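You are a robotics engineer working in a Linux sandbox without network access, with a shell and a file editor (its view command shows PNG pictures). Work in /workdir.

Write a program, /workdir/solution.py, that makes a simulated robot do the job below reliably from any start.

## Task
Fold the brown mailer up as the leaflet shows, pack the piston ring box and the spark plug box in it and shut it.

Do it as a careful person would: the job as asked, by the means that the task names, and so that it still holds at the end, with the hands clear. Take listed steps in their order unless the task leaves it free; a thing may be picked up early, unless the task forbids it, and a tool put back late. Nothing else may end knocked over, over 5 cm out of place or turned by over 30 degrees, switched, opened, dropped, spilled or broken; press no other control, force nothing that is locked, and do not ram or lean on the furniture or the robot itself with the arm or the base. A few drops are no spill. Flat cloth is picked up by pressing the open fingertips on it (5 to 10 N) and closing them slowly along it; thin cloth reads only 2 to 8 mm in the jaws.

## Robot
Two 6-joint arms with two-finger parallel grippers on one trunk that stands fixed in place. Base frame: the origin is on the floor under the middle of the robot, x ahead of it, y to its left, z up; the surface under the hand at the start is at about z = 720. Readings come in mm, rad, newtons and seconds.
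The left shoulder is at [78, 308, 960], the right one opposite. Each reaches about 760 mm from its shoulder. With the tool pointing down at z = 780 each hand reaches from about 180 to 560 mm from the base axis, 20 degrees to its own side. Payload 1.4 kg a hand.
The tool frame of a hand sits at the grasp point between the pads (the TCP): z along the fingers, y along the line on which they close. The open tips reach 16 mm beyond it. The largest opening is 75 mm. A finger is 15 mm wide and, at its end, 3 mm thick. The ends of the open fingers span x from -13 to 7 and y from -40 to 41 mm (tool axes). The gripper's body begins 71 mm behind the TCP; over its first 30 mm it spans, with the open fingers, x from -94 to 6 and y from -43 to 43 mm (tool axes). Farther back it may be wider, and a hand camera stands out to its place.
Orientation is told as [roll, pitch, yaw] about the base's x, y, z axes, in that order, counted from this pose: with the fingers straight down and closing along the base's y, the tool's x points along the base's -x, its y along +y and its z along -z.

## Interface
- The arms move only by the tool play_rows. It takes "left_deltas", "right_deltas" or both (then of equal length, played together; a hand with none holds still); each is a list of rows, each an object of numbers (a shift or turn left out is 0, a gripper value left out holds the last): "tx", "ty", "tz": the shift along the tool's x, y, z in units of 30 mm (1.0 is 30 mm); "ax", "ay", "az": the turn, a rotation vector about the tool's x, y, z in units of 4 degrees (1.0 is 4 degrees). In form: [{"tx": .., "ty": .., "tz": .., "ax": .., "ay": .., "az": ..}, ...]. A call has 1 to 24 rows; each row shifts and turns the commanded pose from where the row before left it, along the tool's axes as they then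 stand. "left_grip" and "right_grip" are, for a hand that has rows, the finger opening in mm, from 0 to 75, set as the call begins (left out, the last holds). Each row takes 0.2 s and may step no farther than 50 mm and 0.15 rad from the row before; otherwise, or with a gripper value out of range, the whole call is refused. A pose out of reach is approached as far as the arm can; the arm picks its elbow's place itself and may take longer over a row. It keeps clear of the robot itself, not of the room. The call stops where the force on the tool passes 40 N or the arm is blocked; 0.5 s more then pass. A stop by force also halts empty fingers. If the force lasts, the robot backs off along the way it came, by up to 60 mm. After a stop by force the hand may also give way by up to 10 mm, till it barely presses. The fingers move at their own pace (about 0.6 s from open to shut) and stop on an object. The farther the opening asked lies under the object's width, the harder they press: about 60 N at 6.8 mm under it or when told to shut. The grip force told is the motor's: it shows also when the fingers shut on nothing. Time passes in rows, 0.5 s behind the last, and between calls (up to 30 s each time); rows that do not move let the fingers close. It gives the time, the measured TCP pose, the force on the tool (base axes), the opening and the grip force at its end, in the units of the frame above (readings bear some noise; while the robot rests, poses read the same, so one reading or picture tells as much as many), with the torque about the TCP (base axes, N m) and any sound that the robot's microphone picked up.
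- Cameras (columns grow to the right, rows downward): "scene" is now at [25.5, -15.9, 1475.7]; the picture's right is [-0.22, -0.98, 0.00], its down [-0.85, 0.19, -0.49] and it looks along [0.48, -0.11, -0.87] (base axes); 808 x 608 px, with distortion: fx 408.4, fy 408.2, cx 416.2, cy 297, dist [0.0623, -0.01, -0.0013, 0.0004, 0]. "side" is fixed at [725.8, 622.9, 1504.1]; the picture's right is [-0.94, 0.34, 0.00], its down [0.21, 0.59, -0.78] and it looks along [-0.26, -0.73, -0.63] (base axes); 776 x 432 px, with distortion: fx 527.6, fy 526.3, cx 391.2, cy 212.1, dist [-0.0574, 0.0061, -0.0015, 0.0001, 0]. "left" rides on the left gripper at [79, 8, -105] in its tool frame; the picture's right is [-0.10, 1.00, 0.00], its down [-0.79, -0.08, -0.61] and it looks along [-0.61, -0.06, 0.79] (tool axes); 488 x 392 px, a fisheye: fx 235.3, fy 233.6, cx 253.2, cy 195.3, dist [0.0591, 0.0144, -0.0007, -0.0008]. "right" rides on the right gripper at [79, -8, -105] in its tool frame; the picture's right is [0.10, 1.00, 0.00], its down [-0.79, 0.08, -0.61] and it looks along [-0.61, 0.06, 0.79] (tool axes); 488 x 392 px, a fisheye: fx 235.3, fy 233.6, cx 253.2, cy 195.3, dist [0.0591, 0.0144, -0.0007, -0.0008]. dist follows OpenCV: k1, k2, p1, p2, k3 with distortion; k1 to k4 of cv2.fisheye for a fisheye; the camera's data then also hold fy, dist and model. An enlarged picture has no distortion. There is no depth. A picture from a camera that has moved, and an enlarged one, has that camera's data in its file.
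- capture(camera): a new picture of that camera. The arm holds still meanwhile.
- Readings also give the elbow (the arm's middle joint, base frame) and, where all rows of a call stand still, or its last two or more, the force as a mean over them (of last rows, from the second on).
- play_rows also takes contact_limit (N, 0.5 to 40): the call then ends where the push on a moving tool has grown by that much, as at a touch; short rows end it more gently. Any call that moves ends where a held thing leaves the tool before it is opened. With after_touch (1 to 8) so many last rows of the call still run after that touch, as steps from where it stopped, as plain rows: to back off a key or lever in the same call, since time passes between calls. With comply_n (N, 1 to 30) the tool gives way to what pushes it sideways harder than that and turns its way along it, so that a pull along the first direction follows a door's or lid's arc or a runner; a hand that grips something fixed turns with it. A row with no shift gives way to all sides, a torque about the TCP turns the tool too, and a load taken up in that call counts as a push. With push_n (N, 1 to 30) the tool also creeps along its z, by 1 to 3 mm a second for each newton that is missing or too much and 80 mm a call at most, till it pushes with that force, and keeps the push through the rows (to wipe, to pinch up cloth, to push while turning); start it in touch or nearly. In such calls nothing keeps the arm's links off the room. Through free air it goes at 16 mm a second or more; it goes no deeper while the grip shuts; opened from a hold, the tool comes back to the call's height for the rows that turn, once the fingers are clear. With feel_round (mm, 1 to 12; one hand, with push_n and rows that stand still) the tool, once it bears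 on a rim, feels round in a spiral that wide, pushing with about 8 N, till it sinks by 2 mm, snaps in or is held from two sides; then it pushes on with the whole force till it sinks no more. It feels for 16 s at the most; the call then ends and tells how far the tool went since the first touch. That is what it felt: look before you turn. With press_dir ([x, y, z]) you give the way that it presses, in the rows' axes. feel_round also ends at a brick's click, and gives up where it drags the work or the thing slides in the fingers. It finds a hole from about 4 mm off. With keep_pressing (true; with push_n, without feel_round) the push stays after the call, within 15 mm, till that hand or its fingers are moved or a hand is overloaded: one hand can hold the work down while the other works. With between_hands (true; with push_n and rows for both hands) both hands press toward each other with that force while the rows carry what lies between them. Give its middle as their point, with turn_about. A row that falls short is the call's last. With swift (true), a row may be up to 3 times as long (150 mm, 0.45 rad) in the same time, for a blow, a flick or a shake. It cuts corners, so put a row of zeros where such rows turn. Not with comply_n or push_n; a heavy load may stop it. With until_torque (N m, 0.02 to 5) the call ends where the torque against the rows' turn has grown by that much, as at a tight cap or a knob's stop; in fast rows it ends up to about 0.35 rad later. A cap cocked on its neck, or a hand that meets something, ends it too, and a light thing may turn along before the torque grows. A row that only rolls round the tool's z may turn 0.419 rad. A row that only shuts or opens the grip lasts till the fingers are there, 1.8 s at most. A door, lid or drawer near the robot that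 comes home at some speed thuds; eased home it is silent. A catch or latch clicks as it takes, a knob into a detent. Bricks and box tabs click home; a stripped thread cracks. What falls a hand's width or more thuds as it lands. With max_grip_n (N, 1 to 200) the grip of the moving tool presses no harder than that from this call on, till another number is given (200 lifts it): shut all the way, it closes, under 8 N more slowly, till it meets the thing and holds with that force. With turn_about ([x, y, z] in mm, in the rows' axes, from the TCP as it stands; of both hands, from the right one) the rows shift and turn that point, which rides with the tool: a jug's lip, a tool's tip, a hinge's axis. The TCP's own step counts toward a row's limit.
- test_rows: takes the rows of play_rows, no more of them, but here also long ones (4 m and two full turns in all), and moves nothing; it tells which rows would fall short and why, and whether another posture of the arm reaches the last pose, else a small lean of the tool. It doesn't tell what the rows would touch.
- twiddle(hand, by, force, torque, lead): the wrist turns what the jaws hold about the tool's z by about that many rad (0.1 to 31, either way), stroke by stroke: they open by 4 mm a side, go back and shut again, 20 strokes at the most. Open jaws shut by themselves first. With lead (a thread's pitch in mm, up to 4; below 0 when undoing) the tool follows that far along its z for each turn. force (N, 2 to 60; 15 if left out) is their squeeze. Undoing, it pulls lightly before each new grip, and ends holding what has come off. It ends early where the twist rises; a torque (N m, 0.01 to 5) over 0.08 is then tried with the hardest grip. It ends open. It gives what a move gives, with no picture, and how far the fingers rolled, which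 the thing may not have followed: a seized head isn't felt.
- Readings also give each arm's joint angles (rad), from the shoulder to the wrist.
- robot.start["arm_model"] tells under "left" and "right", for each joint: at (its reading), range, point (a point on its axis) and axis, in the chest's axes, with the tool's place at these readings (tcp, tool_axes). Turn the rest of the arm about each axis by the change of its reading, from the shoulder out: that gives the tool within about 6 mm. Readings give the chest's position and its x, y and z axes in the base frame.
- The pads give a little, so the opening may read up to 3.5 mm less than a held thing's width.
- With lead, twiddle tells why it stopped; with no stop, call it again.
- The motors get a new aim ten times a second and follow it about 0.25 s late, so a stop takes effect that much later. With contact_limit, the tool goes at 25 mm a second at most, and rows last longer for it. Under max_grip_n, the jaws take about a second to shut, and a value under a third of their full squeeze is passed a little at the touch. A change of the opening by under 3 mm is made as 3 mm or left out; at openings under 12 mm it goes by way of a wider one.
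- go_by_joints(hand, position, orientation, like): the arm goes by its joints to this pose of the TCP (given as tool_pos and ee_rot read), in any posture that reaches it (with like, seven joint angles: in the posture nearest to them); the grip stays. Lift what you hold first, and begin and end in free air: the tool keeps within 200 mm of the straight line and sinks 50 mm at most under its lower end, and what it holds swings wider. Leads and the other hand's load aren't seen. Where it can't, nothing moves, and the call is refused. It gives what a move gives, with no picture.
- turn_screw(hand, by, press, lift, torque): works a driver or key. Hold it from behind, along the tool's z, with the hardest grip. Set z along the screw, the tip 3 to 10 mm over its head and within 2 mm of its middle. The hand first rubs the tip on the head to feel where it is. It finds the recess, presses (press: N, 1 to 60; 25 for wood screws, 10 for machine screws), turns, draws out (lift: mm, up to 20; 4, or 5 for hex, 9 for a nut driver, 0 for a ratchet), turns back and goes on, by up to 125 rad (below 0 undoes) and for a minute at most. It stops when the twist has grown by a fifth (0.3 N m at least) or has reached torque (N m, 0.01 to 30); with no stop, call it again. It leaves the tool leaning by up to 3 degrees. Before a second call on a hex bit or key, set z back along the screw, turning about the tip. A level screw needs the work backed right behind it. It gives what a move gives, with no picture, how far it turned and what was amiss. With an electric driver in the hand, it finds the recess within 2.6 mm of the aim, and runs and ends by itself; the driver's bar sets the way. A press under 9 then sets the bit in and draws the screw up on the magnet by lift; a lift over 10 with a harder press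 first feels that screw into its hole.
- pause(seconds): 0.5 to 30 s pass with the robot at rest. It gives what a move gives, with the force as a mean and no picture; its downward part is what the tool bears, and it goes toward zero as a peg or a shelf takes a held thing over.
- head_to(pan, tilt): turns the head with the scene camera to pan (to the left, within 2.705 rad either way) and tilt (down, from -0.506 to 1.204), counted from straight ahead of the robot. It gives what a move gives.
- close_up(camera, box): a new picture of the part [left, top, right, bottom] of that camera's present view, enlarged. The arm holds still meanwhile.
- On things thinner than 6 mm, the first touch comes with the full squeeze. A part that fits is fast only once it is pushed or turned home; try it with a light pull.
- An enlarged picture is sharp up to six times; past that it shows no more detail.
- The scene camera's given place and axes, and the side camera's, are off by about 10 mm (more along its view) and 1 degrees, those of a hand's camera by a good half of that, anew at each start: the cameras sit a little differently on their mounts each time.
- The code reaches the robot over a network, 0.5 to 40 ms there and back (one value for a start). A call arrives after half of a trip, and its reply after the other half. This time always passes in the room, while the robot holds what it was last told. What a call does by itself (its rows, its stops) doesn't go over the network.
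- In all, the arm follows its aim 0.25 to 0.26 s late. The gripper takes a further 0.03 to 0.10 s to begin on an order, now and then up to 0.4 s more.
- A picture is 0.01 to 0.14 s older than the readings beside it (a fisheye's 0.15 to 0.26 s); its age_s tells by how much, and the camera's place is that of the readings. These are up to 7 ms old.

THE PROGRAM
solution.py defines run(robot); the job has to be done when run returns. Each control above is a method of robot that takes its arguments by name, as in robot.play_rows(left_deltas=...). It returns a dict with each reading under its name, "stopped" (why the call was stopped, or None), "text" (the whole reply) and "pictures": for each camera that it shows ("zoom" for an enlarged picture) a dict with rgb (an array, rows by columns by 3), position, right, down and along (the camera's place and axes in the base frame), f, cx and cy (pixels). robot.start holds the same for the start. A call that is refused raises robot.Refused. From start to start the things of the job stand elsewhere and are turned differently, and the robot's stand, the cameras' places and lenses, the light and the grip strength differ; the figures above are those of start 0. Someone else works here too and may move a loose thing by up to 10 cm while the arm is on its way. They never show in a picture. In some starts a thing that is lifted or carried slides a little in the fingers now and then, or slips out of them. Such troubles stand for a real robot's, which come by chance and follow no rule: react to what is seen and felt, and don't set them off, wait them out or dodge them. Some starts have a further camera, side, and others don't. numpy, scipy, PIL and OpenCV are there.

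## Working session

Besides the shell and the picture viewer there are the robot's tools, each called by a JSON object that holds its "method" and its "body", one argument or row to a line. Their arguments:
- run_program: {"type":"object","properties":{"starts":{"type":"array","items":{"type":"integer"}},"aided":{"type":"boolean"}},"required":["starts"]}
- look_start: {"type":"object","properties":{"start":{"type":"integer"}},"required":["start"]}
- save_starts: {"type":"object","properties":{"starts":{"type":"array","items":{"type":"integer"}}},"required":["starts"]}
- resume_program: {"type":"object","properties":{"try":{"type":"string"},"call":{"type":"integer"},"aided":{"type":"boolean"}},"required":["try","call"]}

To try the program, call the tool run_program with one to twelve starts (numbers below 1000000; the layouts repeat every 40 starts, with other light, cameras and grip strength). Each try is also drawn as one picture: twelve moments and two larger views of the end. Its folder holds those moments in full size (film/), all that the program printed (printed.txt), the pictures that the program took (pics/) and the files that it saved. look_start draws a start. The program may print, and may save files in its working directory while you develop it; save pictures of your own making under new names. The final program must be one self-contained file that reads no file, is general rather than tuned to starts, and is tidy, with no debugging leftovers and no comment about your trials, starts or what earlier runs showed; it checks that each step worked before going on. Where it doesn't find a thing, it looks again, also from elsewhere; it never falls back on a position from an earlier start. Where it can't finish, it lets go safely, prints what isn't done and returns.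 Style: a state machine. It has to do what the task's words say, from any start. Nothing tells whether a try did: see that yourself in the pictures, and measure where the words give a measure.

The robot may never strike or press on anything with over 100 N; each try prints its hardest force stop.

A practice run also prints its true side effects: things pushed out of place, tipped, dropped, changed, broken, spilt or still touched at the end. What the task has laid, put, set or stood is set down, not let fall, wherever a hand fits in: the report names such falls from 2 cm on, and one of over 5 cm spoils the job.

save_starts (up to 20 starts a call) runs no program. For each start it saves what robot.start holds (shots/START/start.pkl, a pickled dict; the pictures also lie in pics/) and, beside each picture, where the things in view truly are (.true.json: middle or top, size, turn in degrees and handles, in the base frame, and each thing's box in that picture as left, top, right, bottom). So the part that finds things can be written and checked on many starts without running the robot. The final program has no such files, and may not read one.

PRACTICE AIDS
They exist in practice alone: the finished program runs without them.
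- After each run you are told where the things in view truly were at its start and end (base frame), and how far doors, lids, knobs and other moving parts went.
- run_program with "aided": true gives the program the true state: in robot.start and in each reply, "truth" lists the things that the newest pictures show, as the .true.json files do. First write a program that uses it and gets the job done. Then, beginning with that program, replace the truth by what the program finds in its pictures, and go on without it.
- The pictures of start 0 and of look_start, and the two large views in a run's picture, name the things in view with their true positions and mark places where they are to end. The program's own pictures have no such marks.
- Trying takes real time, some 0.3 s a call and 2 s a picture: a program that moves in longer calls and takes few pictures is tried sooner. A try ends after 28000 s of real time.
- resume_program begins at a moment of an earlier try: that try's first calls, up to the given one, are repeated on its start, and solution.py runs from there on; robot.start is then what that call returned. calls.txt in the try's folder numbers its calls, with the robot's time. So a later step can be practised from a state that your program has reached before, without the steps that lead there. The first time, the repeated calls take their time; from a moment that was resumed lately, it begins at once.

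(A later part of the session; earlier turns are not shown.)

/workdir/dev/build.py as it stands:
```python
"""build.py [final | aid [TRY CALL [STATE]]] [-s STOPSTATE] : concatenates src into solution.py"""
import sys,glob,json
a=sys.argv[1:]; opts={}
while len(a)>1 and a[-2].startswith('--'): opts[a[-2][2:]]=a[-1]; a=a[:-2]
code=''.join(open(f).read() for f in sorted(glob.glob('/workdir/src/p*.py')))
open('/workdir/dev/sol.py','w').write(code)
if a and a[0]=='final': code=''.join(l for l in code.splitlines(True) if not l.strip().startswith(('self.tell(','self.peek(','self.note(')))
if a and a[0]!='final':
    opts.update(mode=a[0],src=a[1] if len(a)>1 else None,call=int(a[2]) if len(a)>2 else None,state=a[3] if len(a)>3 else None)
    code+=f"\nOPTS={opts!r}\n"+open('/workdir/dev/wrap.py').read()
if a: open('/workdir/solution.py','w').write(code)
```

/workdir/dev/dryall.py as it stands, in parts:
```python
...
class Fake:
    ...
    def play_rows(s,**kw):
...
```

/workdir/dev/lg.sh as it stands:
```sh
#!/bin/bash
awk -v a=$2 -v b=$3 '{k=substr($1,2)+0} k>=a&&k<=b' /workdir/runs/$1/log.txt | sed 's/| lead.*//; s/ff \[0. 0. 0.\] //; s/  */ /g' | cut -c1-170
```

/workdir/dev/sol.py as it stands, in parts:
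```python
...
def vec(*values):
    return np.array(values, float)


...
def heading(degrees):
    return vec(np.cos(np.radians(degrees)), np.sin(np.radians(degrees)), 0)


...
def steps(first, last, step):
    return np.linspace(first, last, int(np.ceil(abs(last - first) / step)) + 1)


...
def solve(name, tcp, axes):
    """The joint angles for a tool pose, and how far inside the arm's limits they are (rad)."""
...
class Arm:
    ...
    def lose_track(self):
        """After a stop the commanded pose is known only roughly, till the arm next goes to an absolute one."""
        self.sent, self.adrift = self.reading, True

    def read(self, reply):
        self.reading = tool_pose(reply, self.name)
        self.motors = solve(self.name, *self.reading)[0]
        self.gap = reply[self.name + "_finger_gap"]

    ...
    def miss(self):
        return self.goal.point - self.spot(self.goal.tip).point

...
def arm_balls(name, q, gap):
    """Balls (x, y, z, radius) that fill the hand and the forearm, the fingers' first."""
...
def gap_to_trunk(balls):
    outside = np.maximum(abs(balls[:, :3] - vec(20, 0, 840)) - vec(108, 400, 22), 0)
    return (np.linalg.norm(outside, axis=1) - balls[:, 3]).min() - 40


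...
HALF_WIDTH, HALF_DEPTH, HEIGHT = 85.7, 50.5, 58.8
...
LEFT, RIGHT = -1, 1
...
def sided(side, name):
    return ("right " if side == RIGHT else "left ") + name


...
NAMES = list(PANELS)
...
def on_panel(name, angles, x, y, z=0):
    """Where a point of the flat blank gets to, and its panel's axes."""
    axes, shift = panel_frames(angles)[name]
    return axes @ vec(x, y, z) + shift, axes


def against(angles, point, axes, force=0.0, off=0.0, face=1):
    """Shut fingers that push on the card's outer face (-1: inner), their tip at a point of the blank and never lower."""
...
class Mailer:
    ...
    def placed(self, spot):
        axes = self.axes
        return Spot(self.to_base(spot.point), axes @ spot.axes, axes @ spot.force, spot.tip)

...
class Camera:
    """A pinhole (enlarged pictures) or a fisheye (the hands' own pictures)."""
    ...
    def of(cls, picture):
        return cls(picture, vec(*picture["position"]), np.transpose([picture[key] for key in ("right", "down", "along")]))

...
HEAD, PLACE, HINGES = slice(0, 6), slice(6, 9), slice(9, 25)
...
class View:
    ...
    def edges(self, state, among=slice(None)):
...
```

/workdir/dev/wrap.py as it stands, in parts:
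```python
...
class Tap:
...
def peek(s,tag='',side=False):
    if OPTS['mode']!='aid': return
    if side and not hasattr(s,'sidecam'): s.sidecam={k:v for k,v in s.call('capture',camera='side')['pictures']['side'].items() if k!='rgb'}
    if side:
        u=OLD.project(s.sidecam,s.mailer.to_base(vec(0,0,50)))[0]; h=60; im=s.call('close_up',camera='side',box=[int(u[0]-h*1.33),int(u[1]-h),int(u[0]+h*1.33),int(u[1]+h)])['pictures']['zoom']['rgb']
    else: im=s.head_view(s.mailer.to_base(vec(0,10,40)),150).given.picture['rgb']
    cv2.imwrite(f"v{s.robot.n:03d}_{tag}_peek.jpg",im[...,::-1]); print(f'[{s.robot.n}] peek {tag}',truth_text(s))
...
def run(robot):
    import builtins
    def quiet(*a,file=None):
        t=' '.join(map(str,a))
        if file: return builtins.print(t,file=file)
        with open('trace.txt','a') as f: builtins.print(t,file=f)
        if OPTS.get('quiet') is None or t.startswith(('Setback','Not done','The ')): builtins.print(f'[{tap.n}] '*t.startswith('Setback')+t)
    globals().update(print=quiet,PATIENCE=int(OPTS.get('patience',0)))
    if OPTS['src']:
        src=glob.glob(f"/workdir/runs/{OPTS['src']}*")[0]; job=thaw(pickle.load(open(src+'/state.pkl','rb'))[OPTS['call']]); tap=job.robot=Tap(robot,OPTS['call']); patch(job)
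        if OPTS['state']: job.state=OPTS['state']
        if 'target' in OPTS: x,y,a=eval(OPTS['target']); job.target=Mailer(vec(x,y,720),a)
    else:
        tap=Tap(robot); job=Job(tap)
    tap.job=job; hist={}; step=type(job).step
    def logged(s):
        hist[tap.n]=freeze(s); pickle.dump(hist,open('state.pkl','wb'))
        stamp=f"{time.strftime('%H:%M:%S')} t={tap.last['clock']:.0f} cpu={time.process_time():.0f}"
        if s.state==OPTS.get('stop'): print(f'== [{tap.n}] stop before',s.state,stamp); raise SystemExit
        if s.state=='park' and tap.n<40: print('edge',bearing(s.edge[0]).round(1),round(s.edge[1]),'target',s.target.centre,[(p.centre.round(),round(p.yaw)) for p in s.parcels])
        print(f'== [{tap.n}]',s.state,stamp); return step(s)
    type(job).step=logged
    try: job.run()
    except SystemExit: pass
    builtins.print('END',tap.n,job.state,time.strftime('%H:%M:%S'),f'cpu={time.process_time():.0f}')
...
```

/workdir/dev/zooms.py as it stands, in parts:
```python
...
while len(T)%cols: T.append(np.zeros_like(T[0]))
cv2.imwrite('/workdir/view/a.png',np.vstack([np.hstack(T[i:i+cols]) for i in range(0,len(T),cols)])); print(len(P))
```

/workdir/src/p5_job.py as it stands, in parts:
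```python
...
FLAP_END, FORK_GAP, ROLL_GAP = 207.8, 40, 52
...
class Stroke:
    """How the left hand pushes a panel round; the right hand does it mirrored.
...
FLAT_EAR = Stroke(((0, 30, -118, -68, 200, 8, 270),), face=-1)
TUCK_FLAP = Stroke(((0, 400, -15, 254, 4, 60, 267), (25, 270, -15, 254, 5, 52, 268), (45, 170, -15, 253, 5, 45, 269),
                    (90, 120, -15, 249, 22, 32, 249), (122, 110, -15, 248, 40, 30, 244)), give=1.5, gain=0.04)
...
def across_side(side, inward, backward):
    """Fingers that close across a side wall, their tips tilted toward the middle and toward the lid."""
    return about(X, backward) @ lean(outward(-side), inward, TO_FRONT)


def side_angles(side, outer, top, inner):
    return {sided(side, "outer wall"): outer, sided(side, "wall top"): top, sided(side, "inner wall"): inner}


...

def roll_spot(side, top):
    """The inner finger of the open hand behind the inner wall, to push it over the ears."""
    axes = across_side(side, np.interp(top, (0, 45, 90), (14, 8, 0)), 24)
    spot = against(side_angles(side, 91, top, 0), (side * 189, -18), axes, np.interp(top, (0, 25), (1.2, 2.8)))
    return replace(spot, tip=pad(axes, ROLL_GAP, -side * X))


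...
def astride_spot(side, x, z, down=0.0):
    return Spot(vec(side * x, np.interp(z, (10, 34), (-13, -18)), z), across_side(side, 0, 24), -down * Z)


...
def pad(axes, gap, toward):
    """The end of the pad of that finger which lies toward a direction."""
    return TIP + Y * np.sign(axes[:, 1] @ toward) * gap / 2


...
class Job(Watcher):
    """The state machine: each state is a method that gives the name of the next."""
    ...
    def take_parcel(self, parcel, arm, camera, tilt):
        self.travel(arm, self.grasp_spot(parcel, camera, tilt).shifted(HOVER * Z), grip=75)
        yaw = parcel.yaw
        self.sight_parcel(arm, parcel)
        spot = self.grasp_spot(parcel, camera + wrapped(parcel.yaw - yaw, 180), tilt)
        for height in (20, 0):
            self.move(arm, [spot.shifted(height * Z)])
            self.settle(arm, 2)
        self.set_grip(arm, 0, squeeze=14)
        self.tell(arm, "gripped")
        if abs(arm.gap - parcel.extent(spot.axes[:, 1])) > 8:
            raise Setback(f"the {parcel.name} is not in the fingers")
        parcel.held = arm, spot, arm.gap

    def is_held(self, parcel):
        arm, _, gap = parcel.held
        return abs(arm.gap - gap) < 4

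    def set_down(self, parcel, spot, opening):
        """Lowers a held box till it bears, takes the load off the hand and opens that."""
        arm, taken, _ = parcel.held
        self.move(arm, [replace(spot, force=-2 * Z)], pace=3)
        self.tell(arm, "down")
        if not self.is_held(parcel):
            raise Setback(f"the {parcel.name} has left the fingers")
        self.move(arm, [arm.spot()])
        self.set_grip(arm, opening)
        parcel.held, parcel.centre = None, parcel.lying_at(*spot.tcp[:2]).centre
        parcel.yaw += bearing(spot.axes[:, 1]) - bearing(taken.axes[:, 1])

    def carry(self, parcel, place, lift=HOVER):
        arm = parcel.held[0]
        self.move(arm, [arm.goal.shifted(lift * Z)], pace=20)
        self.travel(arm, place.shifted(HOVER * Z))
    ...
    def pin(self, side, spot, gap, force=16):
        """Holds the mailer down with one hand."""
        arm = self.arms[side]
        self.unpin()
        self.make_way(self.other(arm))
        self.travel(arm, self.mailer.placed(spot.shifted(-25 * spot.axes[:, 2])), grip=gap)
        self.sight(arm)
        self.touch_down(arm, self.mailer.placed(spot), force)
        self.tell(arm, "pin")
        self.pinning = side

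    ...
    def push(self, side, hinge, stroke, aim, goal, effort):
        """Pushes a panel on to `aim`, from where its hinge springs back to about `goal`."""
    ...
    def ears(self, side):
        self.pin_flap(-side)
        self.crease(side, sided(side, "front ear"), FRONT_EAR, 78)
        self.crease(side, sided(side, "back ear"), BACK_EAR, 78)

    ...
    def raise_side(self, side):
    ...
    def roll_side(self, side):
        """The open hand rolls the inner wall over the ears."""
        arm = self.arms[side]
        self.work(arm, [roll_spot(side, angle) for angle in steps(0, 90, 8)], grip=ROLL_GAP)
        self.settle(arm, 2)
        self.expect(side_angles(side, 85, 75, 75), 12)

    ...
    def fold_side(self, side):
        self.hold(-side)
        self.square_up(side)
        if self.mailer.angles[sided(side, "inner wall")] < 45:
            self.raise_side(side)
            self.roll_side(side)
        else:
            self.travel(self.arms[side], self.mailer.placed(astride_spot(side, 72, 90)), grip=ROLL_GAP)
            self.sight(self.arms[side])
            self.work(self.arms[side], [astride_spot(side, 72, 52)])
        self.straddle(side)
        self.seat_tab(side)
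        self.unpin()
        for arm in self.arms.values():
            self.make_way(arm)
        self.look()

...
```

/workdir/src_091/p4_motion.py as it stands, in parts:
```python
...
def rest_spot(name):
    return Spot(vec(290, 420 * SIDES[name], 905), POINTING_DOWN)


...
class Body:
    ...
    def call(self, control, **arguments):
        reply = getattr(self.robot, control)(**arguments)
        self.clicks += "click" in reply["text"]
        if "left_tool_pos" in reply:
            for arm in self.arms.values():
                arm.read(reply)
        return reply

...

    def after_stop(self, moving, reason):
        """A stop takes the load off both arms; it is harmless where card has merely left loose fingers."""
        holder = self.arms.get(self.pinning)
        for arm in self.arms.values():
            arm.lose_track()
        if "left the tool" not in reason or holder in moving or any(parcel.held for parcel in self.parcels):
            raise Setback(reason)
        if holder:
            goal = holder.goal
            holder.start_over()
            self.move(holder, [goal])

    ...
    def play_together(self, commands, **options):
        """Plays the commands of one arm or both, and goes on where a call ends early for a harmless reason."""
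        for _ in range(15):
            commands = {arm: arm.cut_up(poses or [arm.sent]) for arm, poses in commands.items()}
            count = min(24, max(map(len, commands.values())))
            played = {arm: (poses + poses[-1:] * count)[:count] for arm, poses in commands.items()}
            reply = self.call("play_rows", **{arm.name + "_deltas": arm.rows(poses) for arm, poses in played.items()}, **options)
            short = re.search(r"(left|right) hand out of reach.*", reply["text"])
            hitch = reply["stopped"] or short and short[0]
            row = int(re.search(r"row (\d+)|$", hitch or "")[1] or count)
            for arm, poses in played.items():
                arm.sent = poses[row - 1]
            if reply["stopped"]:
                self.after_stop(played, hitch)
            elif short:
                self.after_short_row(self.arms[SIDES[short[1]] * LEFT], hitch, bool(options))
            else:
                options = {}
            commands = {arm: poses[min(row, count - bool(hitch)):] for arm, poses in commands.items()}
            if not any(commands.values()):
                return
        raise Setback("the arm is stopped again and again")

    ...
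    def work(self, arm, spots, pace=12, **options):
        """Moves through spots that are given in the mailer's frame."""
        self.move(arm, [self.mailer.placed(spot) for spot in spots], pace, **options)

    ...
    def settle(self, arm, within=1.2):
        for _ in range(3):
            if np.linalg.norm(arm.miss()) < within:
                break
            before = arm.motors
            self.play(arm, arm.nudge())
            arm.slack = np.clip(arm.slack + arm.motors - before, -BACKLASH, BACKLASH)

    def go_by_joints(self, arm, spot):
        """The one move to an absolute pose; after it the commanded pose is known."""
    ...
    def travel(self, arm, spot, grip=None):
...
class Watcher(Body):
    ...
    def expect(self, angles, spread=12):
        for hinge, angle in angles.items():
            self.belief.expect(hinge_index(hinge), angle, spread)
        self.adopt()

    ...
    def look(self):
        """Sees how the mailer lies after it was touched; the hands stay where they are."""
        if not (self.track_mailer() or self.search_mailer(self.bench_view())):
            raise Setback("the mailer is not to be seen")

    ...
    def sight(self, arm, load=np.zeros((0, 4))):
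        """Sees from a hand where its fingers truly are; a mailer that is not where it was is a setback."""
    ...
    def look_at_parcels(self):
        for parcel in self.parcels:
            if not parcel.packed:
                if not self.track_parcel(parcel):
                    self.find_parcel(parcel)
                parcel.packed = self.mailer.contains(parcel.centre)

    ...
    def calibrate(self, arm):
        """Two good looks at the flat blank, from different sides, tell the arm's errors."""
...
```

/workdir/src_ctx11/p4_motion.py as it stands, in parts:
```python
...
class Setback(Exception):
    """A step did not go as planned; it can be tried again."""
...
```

```bash
cd /workdir; sed -n 268,284p runs/092_start34/calls.txt | tr '\n' ';'; echo; grep -H "STOP" runs/08[3-6]*/trace.txt | cut -c1-150; for r in 085_start11 085_start17; do awk '/== .*right_side/,/== .*left_side/' runs/$r/trace.txt | cut -c1-170; done
```

```text
268 554.8 s play_rows;269 554.8 s close_up;270 558.6 s play_rows;271 559.0 s capture;272 560.1 s play_rows;273 562.5 s play_rows;274 563.6 s play_rows;275 564.9 s play_rows;276 566.3 s play_rows;277 566.3 s close_up;278 572.0 s play_rows;279 572.8 s play_rows;280 585.3 s pause;281 588.9 s play_rows;282 589.6 s play_rows;283 591.3 s play_rows;284 592.5 s play_rows;
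runs/084_start22/trace.txt:   [150] STOP stopped in row 3 (left hand): the held thing left the tool; the commanded pose is now the measured one
runs/084_start22/trace.txt:   [154] STOP stopped in row 3 (left hand): the held thing left the tool; the commanded pose is now the measured one
runs/084_start22/trace.txt:   [158] STOP stopped in row 3 (left hand): the held thing left the tool; the commanded pose is now the measured one
runs/085_start11/trace.txt:   [105] STOP stopped in row 6 (left hand): the held thing left the tool; the commanded pose is now the measured one
runs/085_start11/trace.txt:   [165] STOP stopped in row 7 (left hand): the held thing left the tool; the commanded pose is now the measured one
runs/085_start15/trace.txt:   [127] STOP stopped in row 5 (left hand): the held thing left the tool; the commanded pose is now the measured one
runs/085_start15/trace.txt:   [183] STOP stopped in row 7 (left hand): the held thing left the tool; the commanded pose is now the measured one
runs/085_start16/trace.txt:   [109] STOP stopped in row 2 (left hand): the held thing left the tool; the commanded pose is now the measured one
runs/085_start16/trace.txt:   [115] STOP stopped in row 4 (left hand): the held thing left the tool; the commanded pose is now the measured one
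runs/085_start16/trace.txt:   [175] STOP stopped in row 7 (left hand): the held thing left the tool; the commanded pose is now the measured one
runs/085_start17/trace.txt:   [136] STOP stopped in row 7 (left hand): the held thing left the tool; the commanded pose is now the measured one
runs/085_start17/trace.txt:   [194] STOP stopped in row 8 (left hand): the held thing left the tool; the commanded pose is now the measured one
runs/085_start17/trace.txt:   [353] STOP stopped in row 1 (right hand): the force on the tool passed its limit at 40 N (the readings are from after th
runs/085_start18/trace.txt:   [133] STOP stopped in row 4 (left hand): the held thing left the tool; the commanded pose is now the measured one
runs/085_start18/trace.txt:   [188] STOP stopped in row 8 (left hand): the held thing left the tool; the commanded pose is now the measured one
runs/085_start23/trace.txt:   [115] STOP stopped in row 4 (left hand): the held thing left the tool; the commanded pose is now the measured one
runs/085_start23/trace.txt:   [180] STOP stopped in row 6 (left hand): the held thing left the tool; the commanded pose is now the measured one
runs/085_start24/trace.txt:   [133] STOP stopped in row 6 (left hand): the held thing left the tool; the commanded pose is now the measured one
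runs/085_start24/trace.txt:   [191] STOP stopped in row 7 (left hand): the held thing left the tool; the commanded pose is now the measured one
runs/085_start25/trace.txt:   [114] STOP stopped in row 5 (left hand): the held thing left the tool; the commanded pose is now the measured one
runs/085_start25/trace.txt:   [182] STOP stopped in row 7 (left hand): the held thing left the tool; the commanded pose is now the measured one
runs/085_start26/trace.txt:   [196] STOP stopped in row 6 (right hand): the held thing left the tool; the commanded pose is now the measured one
runs/085_start26/trace.txt:   [251] STOP stopped in row 6 (left hand): the held thing left the tool; the commanded pose is now the measured one
runs/085_start26/trace.txt:   [581] STOP stopped in row 5 (right hand): the held thing left the tool; the commanded pose is now the measured one
runs/085_start28/trace.txt:   [125] STOP stopped in row 5 (left hand): the held thing left the tool; the commanded pose is now the measured one
runs/085_start28/trace.txt:   [198] STOP stopped in row 7 (left hand): the held thing left the tool; the commanded pose is now the measured one
runs/085_start52/trace.txt:   [140] STOP stopped in row 5 (left hand): the held thing left the tool; the commanded pose is now the measured one
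runs/085_start52/trace.txt:   [195] STOP stopped in row 7 (left hand): the held thing left the tool; the commanded pose is now the measured one
runs/085_start52/trace.txt:   [535] STOP stopped in row 1 (left hand): the held thing left the tool; the commanded pose is now the measured one
runs/085_start62/trace.txt:   [100] STOP stopped in row 12 (right hand): the force on the tool passed its limit at 40 N (the readings are from after t
runs/085_start62/trace.txt:   [163] STOP stopped in row 7 (left hand): the held thing left the tool; the commanded pose is now the measured one
== [239] right_side 23:00:29 t=458 cpu=28
   [246] hold l goal [-45.2 -63.8  31.3] miss [-2.8  0.2 -1.1] F [-1.5 -0.5 12.6] gap 2.6 34.1
[248] LOOK 0.88 box 406,5,1 -93 t0 | F=87[85] B=68 lfe=88 lbe=91 rfe=88 rbe=87
   [252] pushed r goal [ 52.   62.6 173.4] miss [-0.  -2.9  1.3] F [ 0.9  2.5 -0.6] gap 0.0 42.9
[253] peek pushed box 406,5,1 -93 t0 | F=88 B=90 lfe=88 lbe=91 rfe=88
[255] LOOK 0.88 box 406,5,1 -93 t0 | F=88[86] B=87 lfe=88 lbe=91 rfe=88
   [259] pushed r goal [ 52.   56.3 173.5] miss [-1.8 -2.3  0.1] F [ 0.1  3.1 -0.9] gap 0.0 43.8
[260] peek pushed box 406,5,1 -93 t0 | F=88 B=92 lfe=88 lbe=91 rfe=88
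[262] LOOK 0.88 box 406,5,1 -93 t0 | F=88[86] B=87 lfe=88 lbe=91 rfe=88
   [266] pushed r goal [ 52.   49.9 173.5] miss [-1.6 -3.  -0.2] F [-1.2  2.8 -1.1] gap 0.0 42.9
[267] peek pushed box 406,5,1 -93 t0 | F=88 B=93 lfe=88 lbe=91 rfe=88
[269] LOOK 0.87 box 406,5,1 -93 t0 | F=88[86] B=87 lfe=88 lbe=91 rfe=88
[277] LOOK 0.87 box 405,6,1 -93 t0 | F=88[86] B=86 lfe=88 lbe=91 rfe=88 rbe=87 ro=15 rt=8 ri=8
   [279] raised r goal [ 81.4 -24.  123.4] miss [2.2 0.5 0.2] F [ 1.9 -1.6 -0.1] gap 0.0 42.8
   [282] astride r goal [ 63. -18.  34.] miss [-1.3 -0.6  1. ] F [-1.1  0.6  3.4] gap 52.0 0.0
[290] peek low box 405,6,1 -92 t0 | F=88 B=86 lfe=88 lbe=91 rfe=89 rbe=89 ro=90 rt=98 ri=61
   [294] TEXT heard: click
   [294] pressed r goal [ 81.  -13.2  11. ] miss [ 2.5 -3.5 -2. ] F [0.1 0.7 9.6] gap 9.4 6.1
[304] LOOK 0.86 box 406,6,0 -92 t0 | lfe=88 lbe=91 rfe=89 rbe=89 ro=90 rt=82 ri=98
== [304] left_side 23:04:01 t=567 cpu=33
== [266] right_side 23:02:07 t=523 cpu=35
   [274] hold l goal [-44.8 -60.6  33.1] miss [-0.2  1.   0. ] F [ 1.6 -1.1 10. ] gap 2.6 51.0
[276] LOOK 0.86 box 407,8,1 -92 t0 | F=86 B=68 lfe=89 lbe=88 rfe=89 rbe=90
   [280] pushed r goal [ 52.   62.5 173.3] miss [-0.8 -0.8  1.3] F [-0.1  2.4 -0.3] gap 0.0 37.0
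[281] peek pushed box 407,8,1 -92 t0 | F=86 B=91 lfe=89 lbe=88 rfe=89
[283] LOOK 0.87 box 407,8,1 -92 t0 | F=87 B=87 lfe=89 lbe=88 rfe=89
[291] LOOK 0.88 box 409,8,1 -91 t0 | F=87 B=86 lfe=89 lbe=88 rfe=89 rbe=90 ro=15 rt=8 ri=7
   [293] raised r goal [ 81.4 -24.  123.4] miss [1.5 0.7 0.6] F [ 1.3 -1.1  0.2] gap 0.0 37.4
   [297] astride r goal [ 63. -18.  34.] miss [-0.4  0.7  1.8] F [-0.3  0.9  2.2] gap 52.1 0.1
[305] peek low box 410,9,0 -91 t0 | F=87 B=86 lfe=89 lbe=88 rfe=89 rbe=89 ro=90 rt=98 ri=62
   [309] TEXT heard: click
   [309] pressed r goal [ 81.  -13.2  11. ] miss [ 3.8 -3.9 -0. ] F [-0.3  0.9  8.2] gap 9.5 5.7
[318] LOOK 0.87 box 410,8,0 -91 t0 | lfe=89 lbe=88 rfe=89 rbe=89 ro=90 rt=82 ri=97
== [318] left_side 23:05:32 t=617 cpu=38
```

```bash
cd /workdir; awk '/== .*left_side/,/== .*pack/' runs/085_start17/trace.txt | cut -c1-170 | head -30; dev/lg.sh 085_start17 344 356 | cut -c1-150; echo; dev/lg.sh 085_start62 98 102 | cut -c1-150
```

```text
== [318] left_side 23:05:32 t=617 cpu=38
   [327] hold r goal [ 43.1 -49.7  37.3] miss [ 0.4 -3.1 -1.4] F [-1.3 -0.2 12.3] gap 2.6 49.3
[329] LOOK 0.76 box 418,7,3 -90 t3 | F=88[85] B=89 lfe=89 lbe=88 rfe=89 rbe=89 ro=90 rt=82 ri=97
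[337] LOOK 0.87 box 416,6,2 -91 t2 | F=88[86] B=89 lfe=89 lo=15 lt=8 li=7 rfe=89 rbe=89 ro=90 rt=82 ri=97
   [339] raised l goal [-81.4 -24.  123.4] miss [-0.8  2.4  1.9] F [-2.1 -2.   1.7] gap 0.0 38.9
   [344] astride l goal [-63. -18.  34.] miss [2.6 0.8 2.7] F [-0.7  0.9  2.9] gap 51.5 0.1
[352] peek low box 416,6,1 -92 t1 | F=88 B=89 lfe=90 lbe=90 lo=90 lt=99 li=60 rfe=89 rbe=89 ro=90 rt=82 ri=97
   [353] STOP stopped in row 1 (right hand): the force on the tool passed its limit at 40 N (the readings are from after the stop); the commanded pose is now the measured
Setback in left_side: stopped in row 1 (right hand): the force on the tool passed its limit at 40 N (the readings are from after the stop); the commanded pose is now the 
== [353] recover 23:07:35 t=676 cpu=39
[364] LOOK 0.80 box 417,6,0 -92 t0 | lfe=89 lo=90 lt=70[77] rt=82
== [366] park 23:07:56 t=694 cpu=41
== [366] drag 23:07:56 t=694 cpu=41
== [366] left_side 23:07:56 t=694 cpu=41
   [375] hold r goal [ 45.5 -51.4  35.7] miss [ 1.3 -2.3 -2. ] F [-1.8  1.4 10.2] gap 2.6 50.9
[377] LOOK 0.78 box 422,6,2 -92 t2 | F=88[85] B=89
   [381] astride l goal [-63. -18.  34.] miss [6.2 9.5 8. ] F [-0.   0.2  0.4] gap 52.4 0.0
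[386] peek low box 422,6,2 -92 t1 | F=88 B=89
   [390] TEXT heard: click
   [390] pressed l goal [-81.  -13.2  11. ] miss [-1.5  0.3  3.2] F [-0.2 -0.7  8.7] gap 9.5 6.0
[400] LOOK 0.81 box 421,6,0 -91 t0 | 
== [400] pack 23:09:22 t=748 cpu=43
[344] l n6 goal [-63. -18. 34.] ff [ 0. 0. -3.] miss [2.6 0.8 2.7] rot [-0. -0.5 -0.2] F [-0.7 0.9 2.9] g 51.5 0.1 oF 15 
[345] l n2 goal [-63. -18. 34.] ff [ 0. 0. -3.] miss [1.4 1.3 2.7] rot [ 0.2 -0.2 -0.4] F [-0.3 0.6 2.9] g 41.8 2.0 oF 17 
[346] l n1 goal [-70. -17.6 32. ] miss [-4.5 2.6 2.7] rot [0.4 0.8 0.1] F [ 1.9 -0.7 0. ] g 41.8 0.7 oF 17 
[347] l n2 goal [-70. -17.6 32. ] miss [1. 2.4 2.8] rot [0.2 0.3 0. ] F [ 0.8 -0.6 -1. ] g 29.7 1.6 oF 16 
[348] l n5 goal [-76. -13.4 12. ] miss [-5.4 -1.5 -3.1] rot [-0.7 1.3 0.4] F [ 0. -0.4 2.4] g 29.5 0.9 oF 18 
[349] l n1 goal [-76. -13.4 12. ] miss [-4.1 -1.7 -1. ] rot [-0.2 1. 0.1] F [-0.8 -1.9 1.5] g 29.5 0.7 oF 16 
[350] l n1 goal [-76. -13.4 12. ] miss [-2.6 -0.5 0.1] rot [0. 0.6 0.2] F [ 0.6 -0.7 0.2] g 29.7 0.4 oF 16 
[351] l n1 goal [-76. -13.4 12. ] miss [-3. -0.3 0.3] rot [0.1 0.8 0.3] F [1.5 0.4 2.4] g 29.7 0.8 oF 18 
[353] l n6 goal [-76. -13.4 12. ] miss [ 4.1 -0.3 0.3] rot [ 0.7 -0.2 -0.4] F [-0.4 -0.1 -0.2] g 8.4 50.9 oF 1 
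[354] l n2 goal [-81.8 -12.4 10.9] miss [ 0.3 -0.5 0. ] rot [ 0.1 0.1 -0. ] F [ 0.6 0.6 -0.2] g 28.4 0.0 oF 1 
[355] l n9 goal [-81.8 -12.4 85.9] miss [0.3 1.2 1.8] rot [ 0.5 -0.3 0.1] F [ 0.2 1.2 -1. ] g 28.4 0.2 oF 1 
[356] r n2 goal [ 39.6 -54.1 39.5] miss [-0.7 1.4 0.3] rot [ 0.3 0.2 -0. ] F [-0.3 0.3 0.4] g 22.7 0.1 oF 0 

[98] l n2 goal [-104.2 79. 15.6] miss [-0.3 2.5 1.4] rot [ 0.6 0.1 -0.1] F [ 0.4 0. -0.8] g 4.0 0.3 oF 26 
[99] r n2 goal [1.9 6.3 2.8] ff [ 0. 0. -14.] miss [ 0.1 0.3 -3.7] rot [-0.5 0.4 0.3] F [ 2. -2.1 20.3] g 0.0 37.8 oF -2 
[100] l n16 goal [-104.2 36.3 29.9] miss [ -0.8 -20.7 -4.2] rot [30.1 12.1 -5.6] F [-0.2 -2.4 0.7] g 2.3 36.9 oF 1 
[101] l n2 goal [-102.5 56.8 34.5] miss [ 0.4 -1.3 -0.2] rot [-0.4 -0.1 0.1] F [ 0.3 -2.2 1.3] g 22.2 0.3 oF 1 
[102] l n9 goal [-159.8 44.3 81.2] miss [ 0.9 -1.2 4.1] rot [-0.3 -0.4 0.6] F [ 1.1 2.1 -0.1] g 22.2 0.0 oF -1 
```

```bash
cd /workdir; python3 - <<'E'
def sub(f,a,b):
    s=open(f).read(); assert s.count(a)==1,(f,a); open(f,'w').write(s.replace(a,b))
P4='src/p4_motion.py';P5='src/p5_job.py'
sub(P4,'''    def after_stop(self, moving, reason):
        """A stop takes the load off both arms; it is harmless where card has merely left loose fingers."""
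        holder = self.arms.get(self.pinning)
        for arm in self.arms.values():
            arm.lose_track()
        if "left the tool" not in reason or holder in moving or any(parcel.held for parcel in self.parcels):
            raise Setback(reason)
''','''    def after_stop(self, moving, reason, first=False):
        """A stop takes the load off both arms.

        It is harmless where card has merely left loose fingers, or a first jolt has left the holding hand in its place.
        """
        holder = self.arms.get(self.pinning)
        for arm in self.arms.values():
            arm.lose_track()
        jolted = first and holder and f"{holder.name} hand" in reason and np.linalg.norm(holder.miss()) < 12
        if not (jolted or "left the tool" in reason) or holder in moving or any(parcel.held for parcel in self.parcels):
            raise Setback(reason)
''')
sub(P4,'''        for _ in range(15):
            commands = {arm: arm.cut_up''','''        for calls in range(15):
            commands = {arm: arm.cut_up''')
sub(P4,"self.after_stop(played, hitch)","self.after_stop(played, hitch, calls == 0)")
sub(P5,'''def roll_spot(side, top):
    """The inner finger of the open hand behind the inner wall, to push it over the ears."""
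    axes = across_side(side, np.interp(top, (0, 45, 90), (14, 8, 0)), 24)
    spot = against(side_angles(side, 91, top, 0), (side * 189, -18), axes, np.interp(top, (0, 25), (1.2, 2.8)))
    return replace(spot, tip=pad(axes, ROLL_GAP, -side * X))
''','''def roll_spot(side, slant, outer=91, off=0.0):
    """The inner finger of the open hand behind the inner wall, which leans in by `slant`, to push it over the ears."""
    axes, force = across_side(side, np.interp(slant, (0, 45, 90), (14, 8, 0)), 24), np.interp(slant, (0, 25), (1.2, 2.8))
    spot = against(side_angles(side, outer, slant + 91 - outer, 0), (side * 189, -18), axes, force * (off == 0), off)
    return replace(spot, tip=pad(axes, ROLL_GAP, -side * X))
''')
sub(P5,'''TUCK_FLAP = Stroke(''','''OUTER_WALL = Stroke(((10, 100, -136, -20, 0, 50, 250), (50, 100, -136, -20, 0, 42, 260), (92, 100, -136, -20, 0, 30, 270)))
TUCK_FLAP = Stroke(''')
sub(P5,'''        self.settle(arm, 2)
        self.expect(side_angles(side, 85, 75, 75), 12)

    def straddle(self, side):
        """It goes down astride of the rolled wall and gathers it in between the fingers."""
        arm = self.arms[side]
''','''        self.settle(arm, 2)

    def roll_of(self, side):
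        """By how much an inner wall is turned from its outer wall."""
        return sum(self.mailer.angles[sided(side, hinge)] for hinge in ("wall top", "inner wall"))

    def roll_again(self, side):
        """A rolled wall that has sprung back is rolled on where it leans; the outer finger then draws it upright."""
        arm, hinge = self.arms[side], sided(side, "outer wall")
        if self.mailer.angles[hinge] < 55:
            self.push(side, hinge, OUTER_WALL, 92, 65, 1)
        outer = min(91, self.mailer.angles[hinge])
        slant = np.clip(outer + self.roll_of(side) - 91, 0, 90)
        x, _, z = abs(on_panel(hinge, {hinge: outer}, side * (HALF_WIDTH + HEIGHT), 0)[0])
        self.travel(arm, self.mailer.placed(roll_spot(side, slant, outer, off=25)), grip=ROLL_GAP)
        self.sight(arm)
        self.work(arm, [roll_spot(side, angle, outer) for angle in steps(slant, 90, 8)], pace=8)
        self.peek("rolled")
        self.work(arm, [astride_spot(side, x - 16, z - 14, 3), astride_spot(side, 65, 46, 3)], pace=6)
        self.peek("drawn")

    def straddle(self, side):
        """The open hand goes down astride of the rolled wall and gathers it in between the fingers."""
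        arm = self.arms[side]
        self.expect(side_angles(side, 75, 75, 55), 20)
''')
sub(P5,'''        if self.mailer.angles[sided(side, "inner wall")] < 45:
            self.raise_side(side)
            self.roll_side(side)
        else:
            self.travel(self.arms[side], self.mailer.placed(astride_spot(side, 72, 90)), grip=ROLL_GAP)
            self.sight(self.arms[side])
            self.work(self.arms[side], [astride_spot(side, 72, 52)])
''','''        if self.roll_of(side) < 35:
            self.raise_side(side)
            self.roll_side(side)
        else:
            self.roll_again(side)
''')
sub(P5,'''        arm = self.arms[side]
        self.work(arm, [roll_spot(side, angle) for angle in steps(0, 90, 8)], grip=ROLL_GAP)
''','''        arm = self.arms[side]
        self.expect(side_angles(side, 65, 40, 20), 20)
        self.work(arm, [roll_spot(side, angle) for angle in steps(0, 90, 8)], grip=ROLL_GAP)
''')
s=open('dev/wrap.py').read()
if 'choose' not in s:
    s=s.replace("    globals().update(print=quiet,","    if 'choose' in globals(): choose(robot)\n    globals().update(print=quiet,").replace("    else:\n        tap=Tap(robot); job=Job(tap)\n","    elif OPTS.get('adopt'):\n        tap=Tap(robot); job=adopt_job(tap)\n    else:\n        tap=Tap(robot); job=Job(tap)\n")
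    open('dev/wrap.py','w').write(s)
E
cat > dev/exp.py <<'E'
def choose(robot):
    t=robot.start['clock']
    if OPTS.get('auto'):
        if abs(robot.start['left_tool_pos'][1]-420)<30 and abs(robot.start['right_tool_pos'][1]+420)<30: OPTS.update(src=None,adopt=1,stop='left_side')
def adopt_job(tap):
    r=tap.r
    r.play_rows(left_deltas=[{}]*4,right_deltas=[{}]*4,left_grip=75,right_grip=75,max_grip_n=200)
    st=dict(r.pause(seconds=1)); st['pictures']={k:r.capture(camera=k)['pictures'][k] for k in('scene','left','right')}; tap.start=st
    s=Job(tap); tap.job=s
    for a in s.arms.values(): s.go_by_joints(a,rest_spot(a.name))
    s.head=Camera.of(s.call('capture',camera='scene')['pictures']['scene']); T=tap.fresh; m=T['brown mailer']
    s.belief.expect(PLACE,(*m['centre'][:2],m['yaw']),(1,1,.5))
    base={'front wall':80,'back wall':83,**{sided(q,e):89 for q in(-1,1) for e in('front ear','back ear')}}
    for k in NAMES[1:]:
        if 'brown mailer '+k in T: s.expect({k:T['brown mailer '+k]['now']},1)
        else: s.expect({k:base.get(k,0)},5)
    s.look()
    for a in s.arms.values(): s.calibrate(a)
    s.look_at_parcels(); s.edge=heading(-45),290; s.target=Mailer(s.mailer.centre.copy(),-90); s.state=s.stage='right_side'
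    s.expect(side_angles(RIGHT,75,75,55),20); s.look()
    return s
INDUCE=OPTS.get('induce')
if INDUCE:
    def once(name,after=None,fired=[]):
        orig=getattr(Job,name)
        def f(s,side):
            if fired: return orig(s,side)
            fired.append(1); (after or orig)(s,side); raise Setback('induced')
        setattr(Job,name,f)
    if INDUCE=='roll': once('roll_side')
    if INDUCE=='straddle': once('straddle')
    if INDUCE=='raise': once('raise_side')
    if INDUCE=='midroll':
        def half(s,side): s.expect(side_angles(side,65,40,20),20); s.work(s.arms[side],[roll_spot(side,a) for a in steps(0,50,8)],grip=ROLL_GAP)
        once('roll_side',half)
E
python3 dev/build.py aid 085_start17 318 --stop pack --patience 2 --auto 1
python3 -c "
import json;print(json.load(open('dev/edges.json')).get('34'))"; sed -n '396,404p' runs/092_start34/calls.txt | tr '\n' ';'; grep -n go_by runs/092_start34/calls.txt | cut -d: -f1 | tr '\n' ' '
cd dev; cat > t_ow.py <<'E'
from lay import *
for c in ((400,10),(415,-105),(385,-15),(440,-110)):
  m=Mailer(vec(*c,720),-90); m.angles.update({'front wall':87,'back wall':87,**{sided(q,e):89 for q in(-1,1) for e in('front ear','back ear')}})
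  for side,name in((-1,'left'),(1,'right')):
    out=[]
    for a in (13,30,50,70,92):
        A={**m.angles,**side_angles(side,a,92,3)}; sp=OUTER_WALL.spot(side,sided(side,'outer wall'),A,1); p=m.placed(sp); q,mg=solve(name,p.tcp,p.axes); b=arm_balls(name,q,0)
        out.append(f"{a}: {sp.point.round()} m{mg:.2f} t{gap_to_trunk(b):.0f} z{(b[18:,2]-b[18:,3]).min()-720:.0f}")
    print(c,name,' | '.join(out))
E
python3 t_ow.py
```

```text
None
396 746.9 s go_by_joints;397 746.9 s close_up;398 749.8 s close_up;399 750.0 s close_up;400 753.0 s play_rows;401 756.8 s play_rows;402 757.2 s capture;403 759.2 s play_rows;404 759.9 s play_rows;1 2 138 140 195 197 296 298 299 301 391 393 394 396 491 493 588 590 686 688 (400, 10) left 13: [-142.  -20.   13.] m0.68 t123 z40 | 30: [-139.  -20.   27.] m0.74 t119 z58 | 50: [-125.  -20.   40.] m0.81 t117 z76 | 70: [-107.  -20.   49.] m0.92 t115 z92 | 92: [-87. -20.  52.] m1.04 t115 z103
(400, 10) right 13: [142. -20.  13.] m0.68 t123 z40 | 30: [139. -20.  27.] m0.74 t119 z58 | 50: [125. -20.  40.] m0.82 t117 z76 | 70: [107. -20.  49.] m0.93 t115 z92 | 92: [ 87. -20.  52.] m1.05 t115 z103
(415, -105) left 13: [-142.  -20.   13.] m0.74 t138 z40 | 30: [-139.  -20.   27.] m0.80 t134 z58 | 50: [-125.  -20.   40.] m0.87 t132 z76 | 70: [-107.  -20.   49.] m0.86 t130 z92 | 92: [-87. -20.  52.] m0.73 t130 z103
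(415, -105) right 13: [142. -20.  13.] m0.70 t138 z40 | 30: [139. -20.  27.] m0.75 t134 z58 | 50: [125. -20.  40.] m0.81 t132 z76 | 70: [107. -20.  49.] m0.90 t130 z92 | 92: [ 87. -20.  52.] m0.93 t130 z103
(385, -15) left 13: [-142.  -20.   13.] m0.68 t108 z40 | 30: [-139.  -20.   27.] m0.74 t104 z58 | 50: [-125.  -20.   40.] m0.82 t102 z76 | 70: [-107.  -20.   49.] m0.93 t100 z92 | 92: [-87. -20.  52.] m1.05 t100 z103
(385, -15) right 13: [142. -20.  13.] m0.67 t108 z40 | 30: [139. -20.  27.] m0.74 t104 z58 | 50: [125. -20.  40.] m0.81 t102 z76 | 70: [107. -20.  49.] m0.92 t100 z92 | 92: [ 87. -20.  52.] m1.04 t100 z103
(440, -110) left 13: [-142.  -20.   13.] m0.74 t162 z40 | 30: [-139.  -20.   27.] m0.79 t159 z58 | 50: [-125.  -20.   40.] m0.79 t157 z76 | 70: [-107.  -20.   49.] m0.69 t155 z92 | 92: [-87. -20.  52.] m0.57 t155 z103
(440, -110) right 13: [142. -20.  13.] m0.70 t162 z40 | 30: [139. -20.  27.] m0.73 t159 z58 | 50: [125. -20.  40.] m0.78 t157 z76 | 70: [107. -20.  49.] m0.82 t155 z92 | 92: [ 87. -20.  52.] m0.85 t155 z103
```

```bash
cd /workdir; python3 - <<'E'
import json
a,o=json.load(open('dev/edges.json'))['10']; print(a,o)
s=open('dev/exp.py').read().replace("heading(-45),290",f"heading({a}),{o}")
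s=s.replace("if abs(robot.start['left_tool_pos'][1]-420)<30 and abs(robot.start['right_tool_pos'][1]+420)<30:","if abs(robot.start['left_tool_pos'][1]-420)<40 and abs(robot.start['right_tool_pos'][1]+420)<40:")
open('dev/exp.py','w').write(s)
E
python3 dev/build.py aid 085_start17 318 --stop pack --patience 2 --auto 1; python3 -c "import ast;ast.parse(open('solution.py').read())"
```

```text
-46.0 216.09161185853878
```

{"method": "resume_program", "body": {
  "try": "092_start34",
  "call": 301,
  "aided": true
}}

```text
start 34: the program crashed; ended at 635 s after 15 calls; force stops 1, the hardest at 40 N; side effects: spares mailer flap is still touched; picture: runs/093_start34/film.png
truly, at the start (base frame, mm): brown mailer middle [372.0, -104.0, 721.0], turned -173.0 degrees; piston ring box middle [620.0, 116.0, 728.0], turned 124.0 degrees; brown mailer inside top [372.0, -108.0, 723.0], turned -173.0 degrees; spark plug box middle [437.0, 75.0, 730.0], turned -142.0 degrees; brown mailer right outer wall middle [257.0, -119.0, 721.0], turned to -0.0 degrees (shut 90.0, open 0.0); brown mailer right back ear middle [278.0, -196.0, 721.0], turned to 0.0 degrees (shut 90.0, open 0.0); brown mailer right wall top middle [224.0, -123.0, 721.0], turned to -0.0 degrees (shut 90.0, open 0.0); brown mailer back wall middle [382.0, -184.0, 721.0], turned to -0.0 degrees (shut 90.0, open 0.0); brown mailer right front ear middle [258.0, -40.0, 721.0], turned to -0.0 degrees (shut 90.0, open 0.0); brown mailer front wall middle [361.0, -25.0, 721.0], turned to 0.0 degrees (shut 90.0, open 0.0); brown mailer right inner wall middle [193.0, -128.0, 721.0], turned to -0.0 degrees (shut 90.0, open 0.0); brown mailer right lid wing middle [297.0, -274.0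, 721.0], turned to 0.0 degrees (shut 90.0, open 0.0); brown mailer lid middle [392.0, -261.0, 721.0], turned to -0.0 degrees (shut 90.0, open 0.0); brown mailer left outer wall middle [486.0, -89.0, 721.0], turned to -0.0 degrees (shut 90.0, open 0.0); brown mailer left back ear middle [485.0, -169.0, 721.0], turned to 0.0 degrees (shut 90.0, open 0.0); brown mailer left front ear middle [465.0, -13.0, 721.0], turned to -0.0 degrees (shut 90.0, open 0.0)
truly, at the end (base frame, mm): brown mailer middle [486.0, -39.0, 747.0], turned -49.0 degrees; piston ring box middle [640.0, 192.0, 728.0], turned 170.0 degrees; brown mailer inside top [489.0, -36.0, 748.0], turned -49.0 degrees; spark plug box middle [636.0, 280.0, 730.0], turned 177.0 degrees; brown mailer left lid wing middle [473.0, 99.0, 821.0], turned to -1.1 degrees (shut 90.0, open 0.0); brown mailer lid middle [534.0, 27.0, 840.0], turned to -0.1 degrees (shut 90.0, open 0.0); brown mailer tuck flap middle [541.0, 51.0, 910.0], turned to 1.1 degrees (shut 90.0, open 0.0); brown mailer left back ear middle [458.0, 50.0, 755.0], turned to 90.8 degrees (shut 90.0, open 0.0); brown mailer left front ear middle [411.0, 12.0, 765.0], turned to 89.0 degrees (shut 90.0, open 0.0); brown mailer back wall middle [527.0, 2.0, 766.0], turned to 84.5 degrees (shut 90.0, open 0.0); brown mailer front wall middle [447.0, -63.0, 785.0], turned to 87.3 degrees (shut 90.0, open 0.0); brown mailer left outer wall middle [412.0, 48.0, 731.0], turned to 11.3 degrees (shut 90.0, open 0.0); brown mailer left wall top middle [392.0, 74.0, 731.0], turned to 1.2 degrees (shut 90.0, open 0.0); brown mailer right wall top middle [540.0, -84.0, 821.0], turned to 70.4 degrees (shut 90.0, open 0.0); brown mailer right lid wing middle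 [596.0, -44.0, 858.0], turned to 0.0 degrees (shut 90.0, open 0.0); brown mailer left inner wall middle [372.0, 99.0, 732.0], turned to 1.1 degrees (shut 90.0, open 0.0)
truly, parts that move: brown mailer right outer wall turns from 90 (shut) to 0 (open) degrees: -0 at the start, -0 to 90.4 on the way, 89.6 at the end; brown mailer right back ear turns from 90 (shut) to 0 (open) degrees: 0 at the start, -25.4 to 150.3 on the way, 89.4 at the end; brown mailer right wall top turns from 90 (shut) to 0 (open) degrees: -0 at the start, -0.2 to 99 on the way, 70.4 at the end; brown mailer back wall turns from 90 (shut) to 0 (open) degrees: -0 at the start, -0 to 147 on the way, 84.5 at the end; brown mailer right front ear turns from 90 (shut) to 0 (open) degrees: -0 at the start, -6.1 to 150.1 on the way, 89.4 at the end; brown mailer front wall turns from 90 (shut) to 0 (open) degrees: 0 at the start, 0 to 139.1 on the way, 87.3 at the end; brown mailer right inner wall turns from 90 (shut) to 0 (open) degrees: -0 at the start, -0 to 111.4 on the way, 106.1 at the end; brown mailer right lid wing turns from 90 (shut) to 0 (open) degrees: 0 at the start, 0 to 0 on the way, 0 at the end
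[4] LOOK 0.87 box 415,-31,0 -91 t0 | rfe=89 ro=90 rt=70 ri=106
[6] LOOK 0.83 box 415,-31,3 -91 t3 | F=88[90] B=86 lfe=89 lbe=91 rt=70
[9] LOOK 0.02 box 486,-38,27 -49 t16 | F=87[90] B=85 lfe=89 lbe=91 lo=11[-1] rt=70
[9] LOOK 0.06 box 486,-38,27 -49 t16 | F=87[90] B=85 lfe=89 lbe=91 lo=11[-1] rt=70
[10] LOOK 0.48 box 486,-39,26 -49 t15 | F=87[90] B=84 lfe=89 lbe=91 lo=11[-1] rt=70
[10] LOOK 0.48 box 486,-39,26 -49 t15 | F=87[90] B=84 lfe=89 lbe=91 lo=11[-1] rt=70
[10] LOOK 0.48 box 486,-39,26 -49 t15 | F=87[90] B=84 lfe=89 lbe=91 lo=11[-1] rt=70
Traceback (most recent call last):
  File "solution.py", line 2441, in run
    tap=Tap(robot); job=adopt_job(tap)
                        ~~~~~~~~~^^^^^
  File "<string>", line 18, in adopt_job
  File "solution.py", line 1361, in calibrate
    self.look()
    ~~~~~~~~~^^
  File "solution.py", line 1277, in look
    raise Setback("the mailer is not to be seen")
<run_path>.Setback: the mailer is not to be seen
```

```bash
cd /workdir; python3 - <<'E'
import cv2,numpy as np
d='runs/092_start34/pics/'
def L(n,box):
    im=cv2.imread(d+n+'.png'); H,W=im.shape[:2]; im=im[int(box[1]*H):int(box[3]*H),int(box[0]*W):int(box[2]*W)]
    t=(255*(cv2.resize(im,(500,400),interpolation=cv2.INTER_CUBIC)/255.)**.7).astype(np.uint8); cv2.putText(t,n,(5,20),0,.7,(0,255,255),2); return t
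b=(.4,.35,.8,.85)
T=[L('346_zoom',b),L('360_zoom',b),L('366_zoom',b),L('351_left',(.1,0,.9,.8)),L('369_right',(.2,.05,.9,.7)),L('445_zoom',b)]
cv2.imwrite('view/a.png',np.vstack([np.hstack(T[:3]),np.hstack(T[3:])]))
E
sed -n 319,345p runs/092_start34/calls.txt | tr '\n' ';'
```

```text
319 640.5 s play_rows;320 642.2 s play_rows;321 642.3 s close_up;322 649.8 s play_rows;323 651.1 s play_rows;324 651.5 s capture;325 653.3 s play_rows;326 655.0 s play_rows;327 656.1 s play_rows;328 656.9 s play_rows;329 658.0 s play_rows;330 659.5 s play_rows;331 660.3 s play_rows;332 661.0 s play_rows;333 661.7 s play_rows;334 663.7 s play_rows;335 664.6 s play_rows;336 666.3 s play_rows;337 668.1 s play_rows;338 669.2 s play_rows;339 670.5 s play_rows;340 671.3 s play_rows;341 672.0 s play_rows;342 672.7 s play_rows;343 673.5 s play_rows;344 675.2 s play_rows;345 675.9 s play_rows;
```

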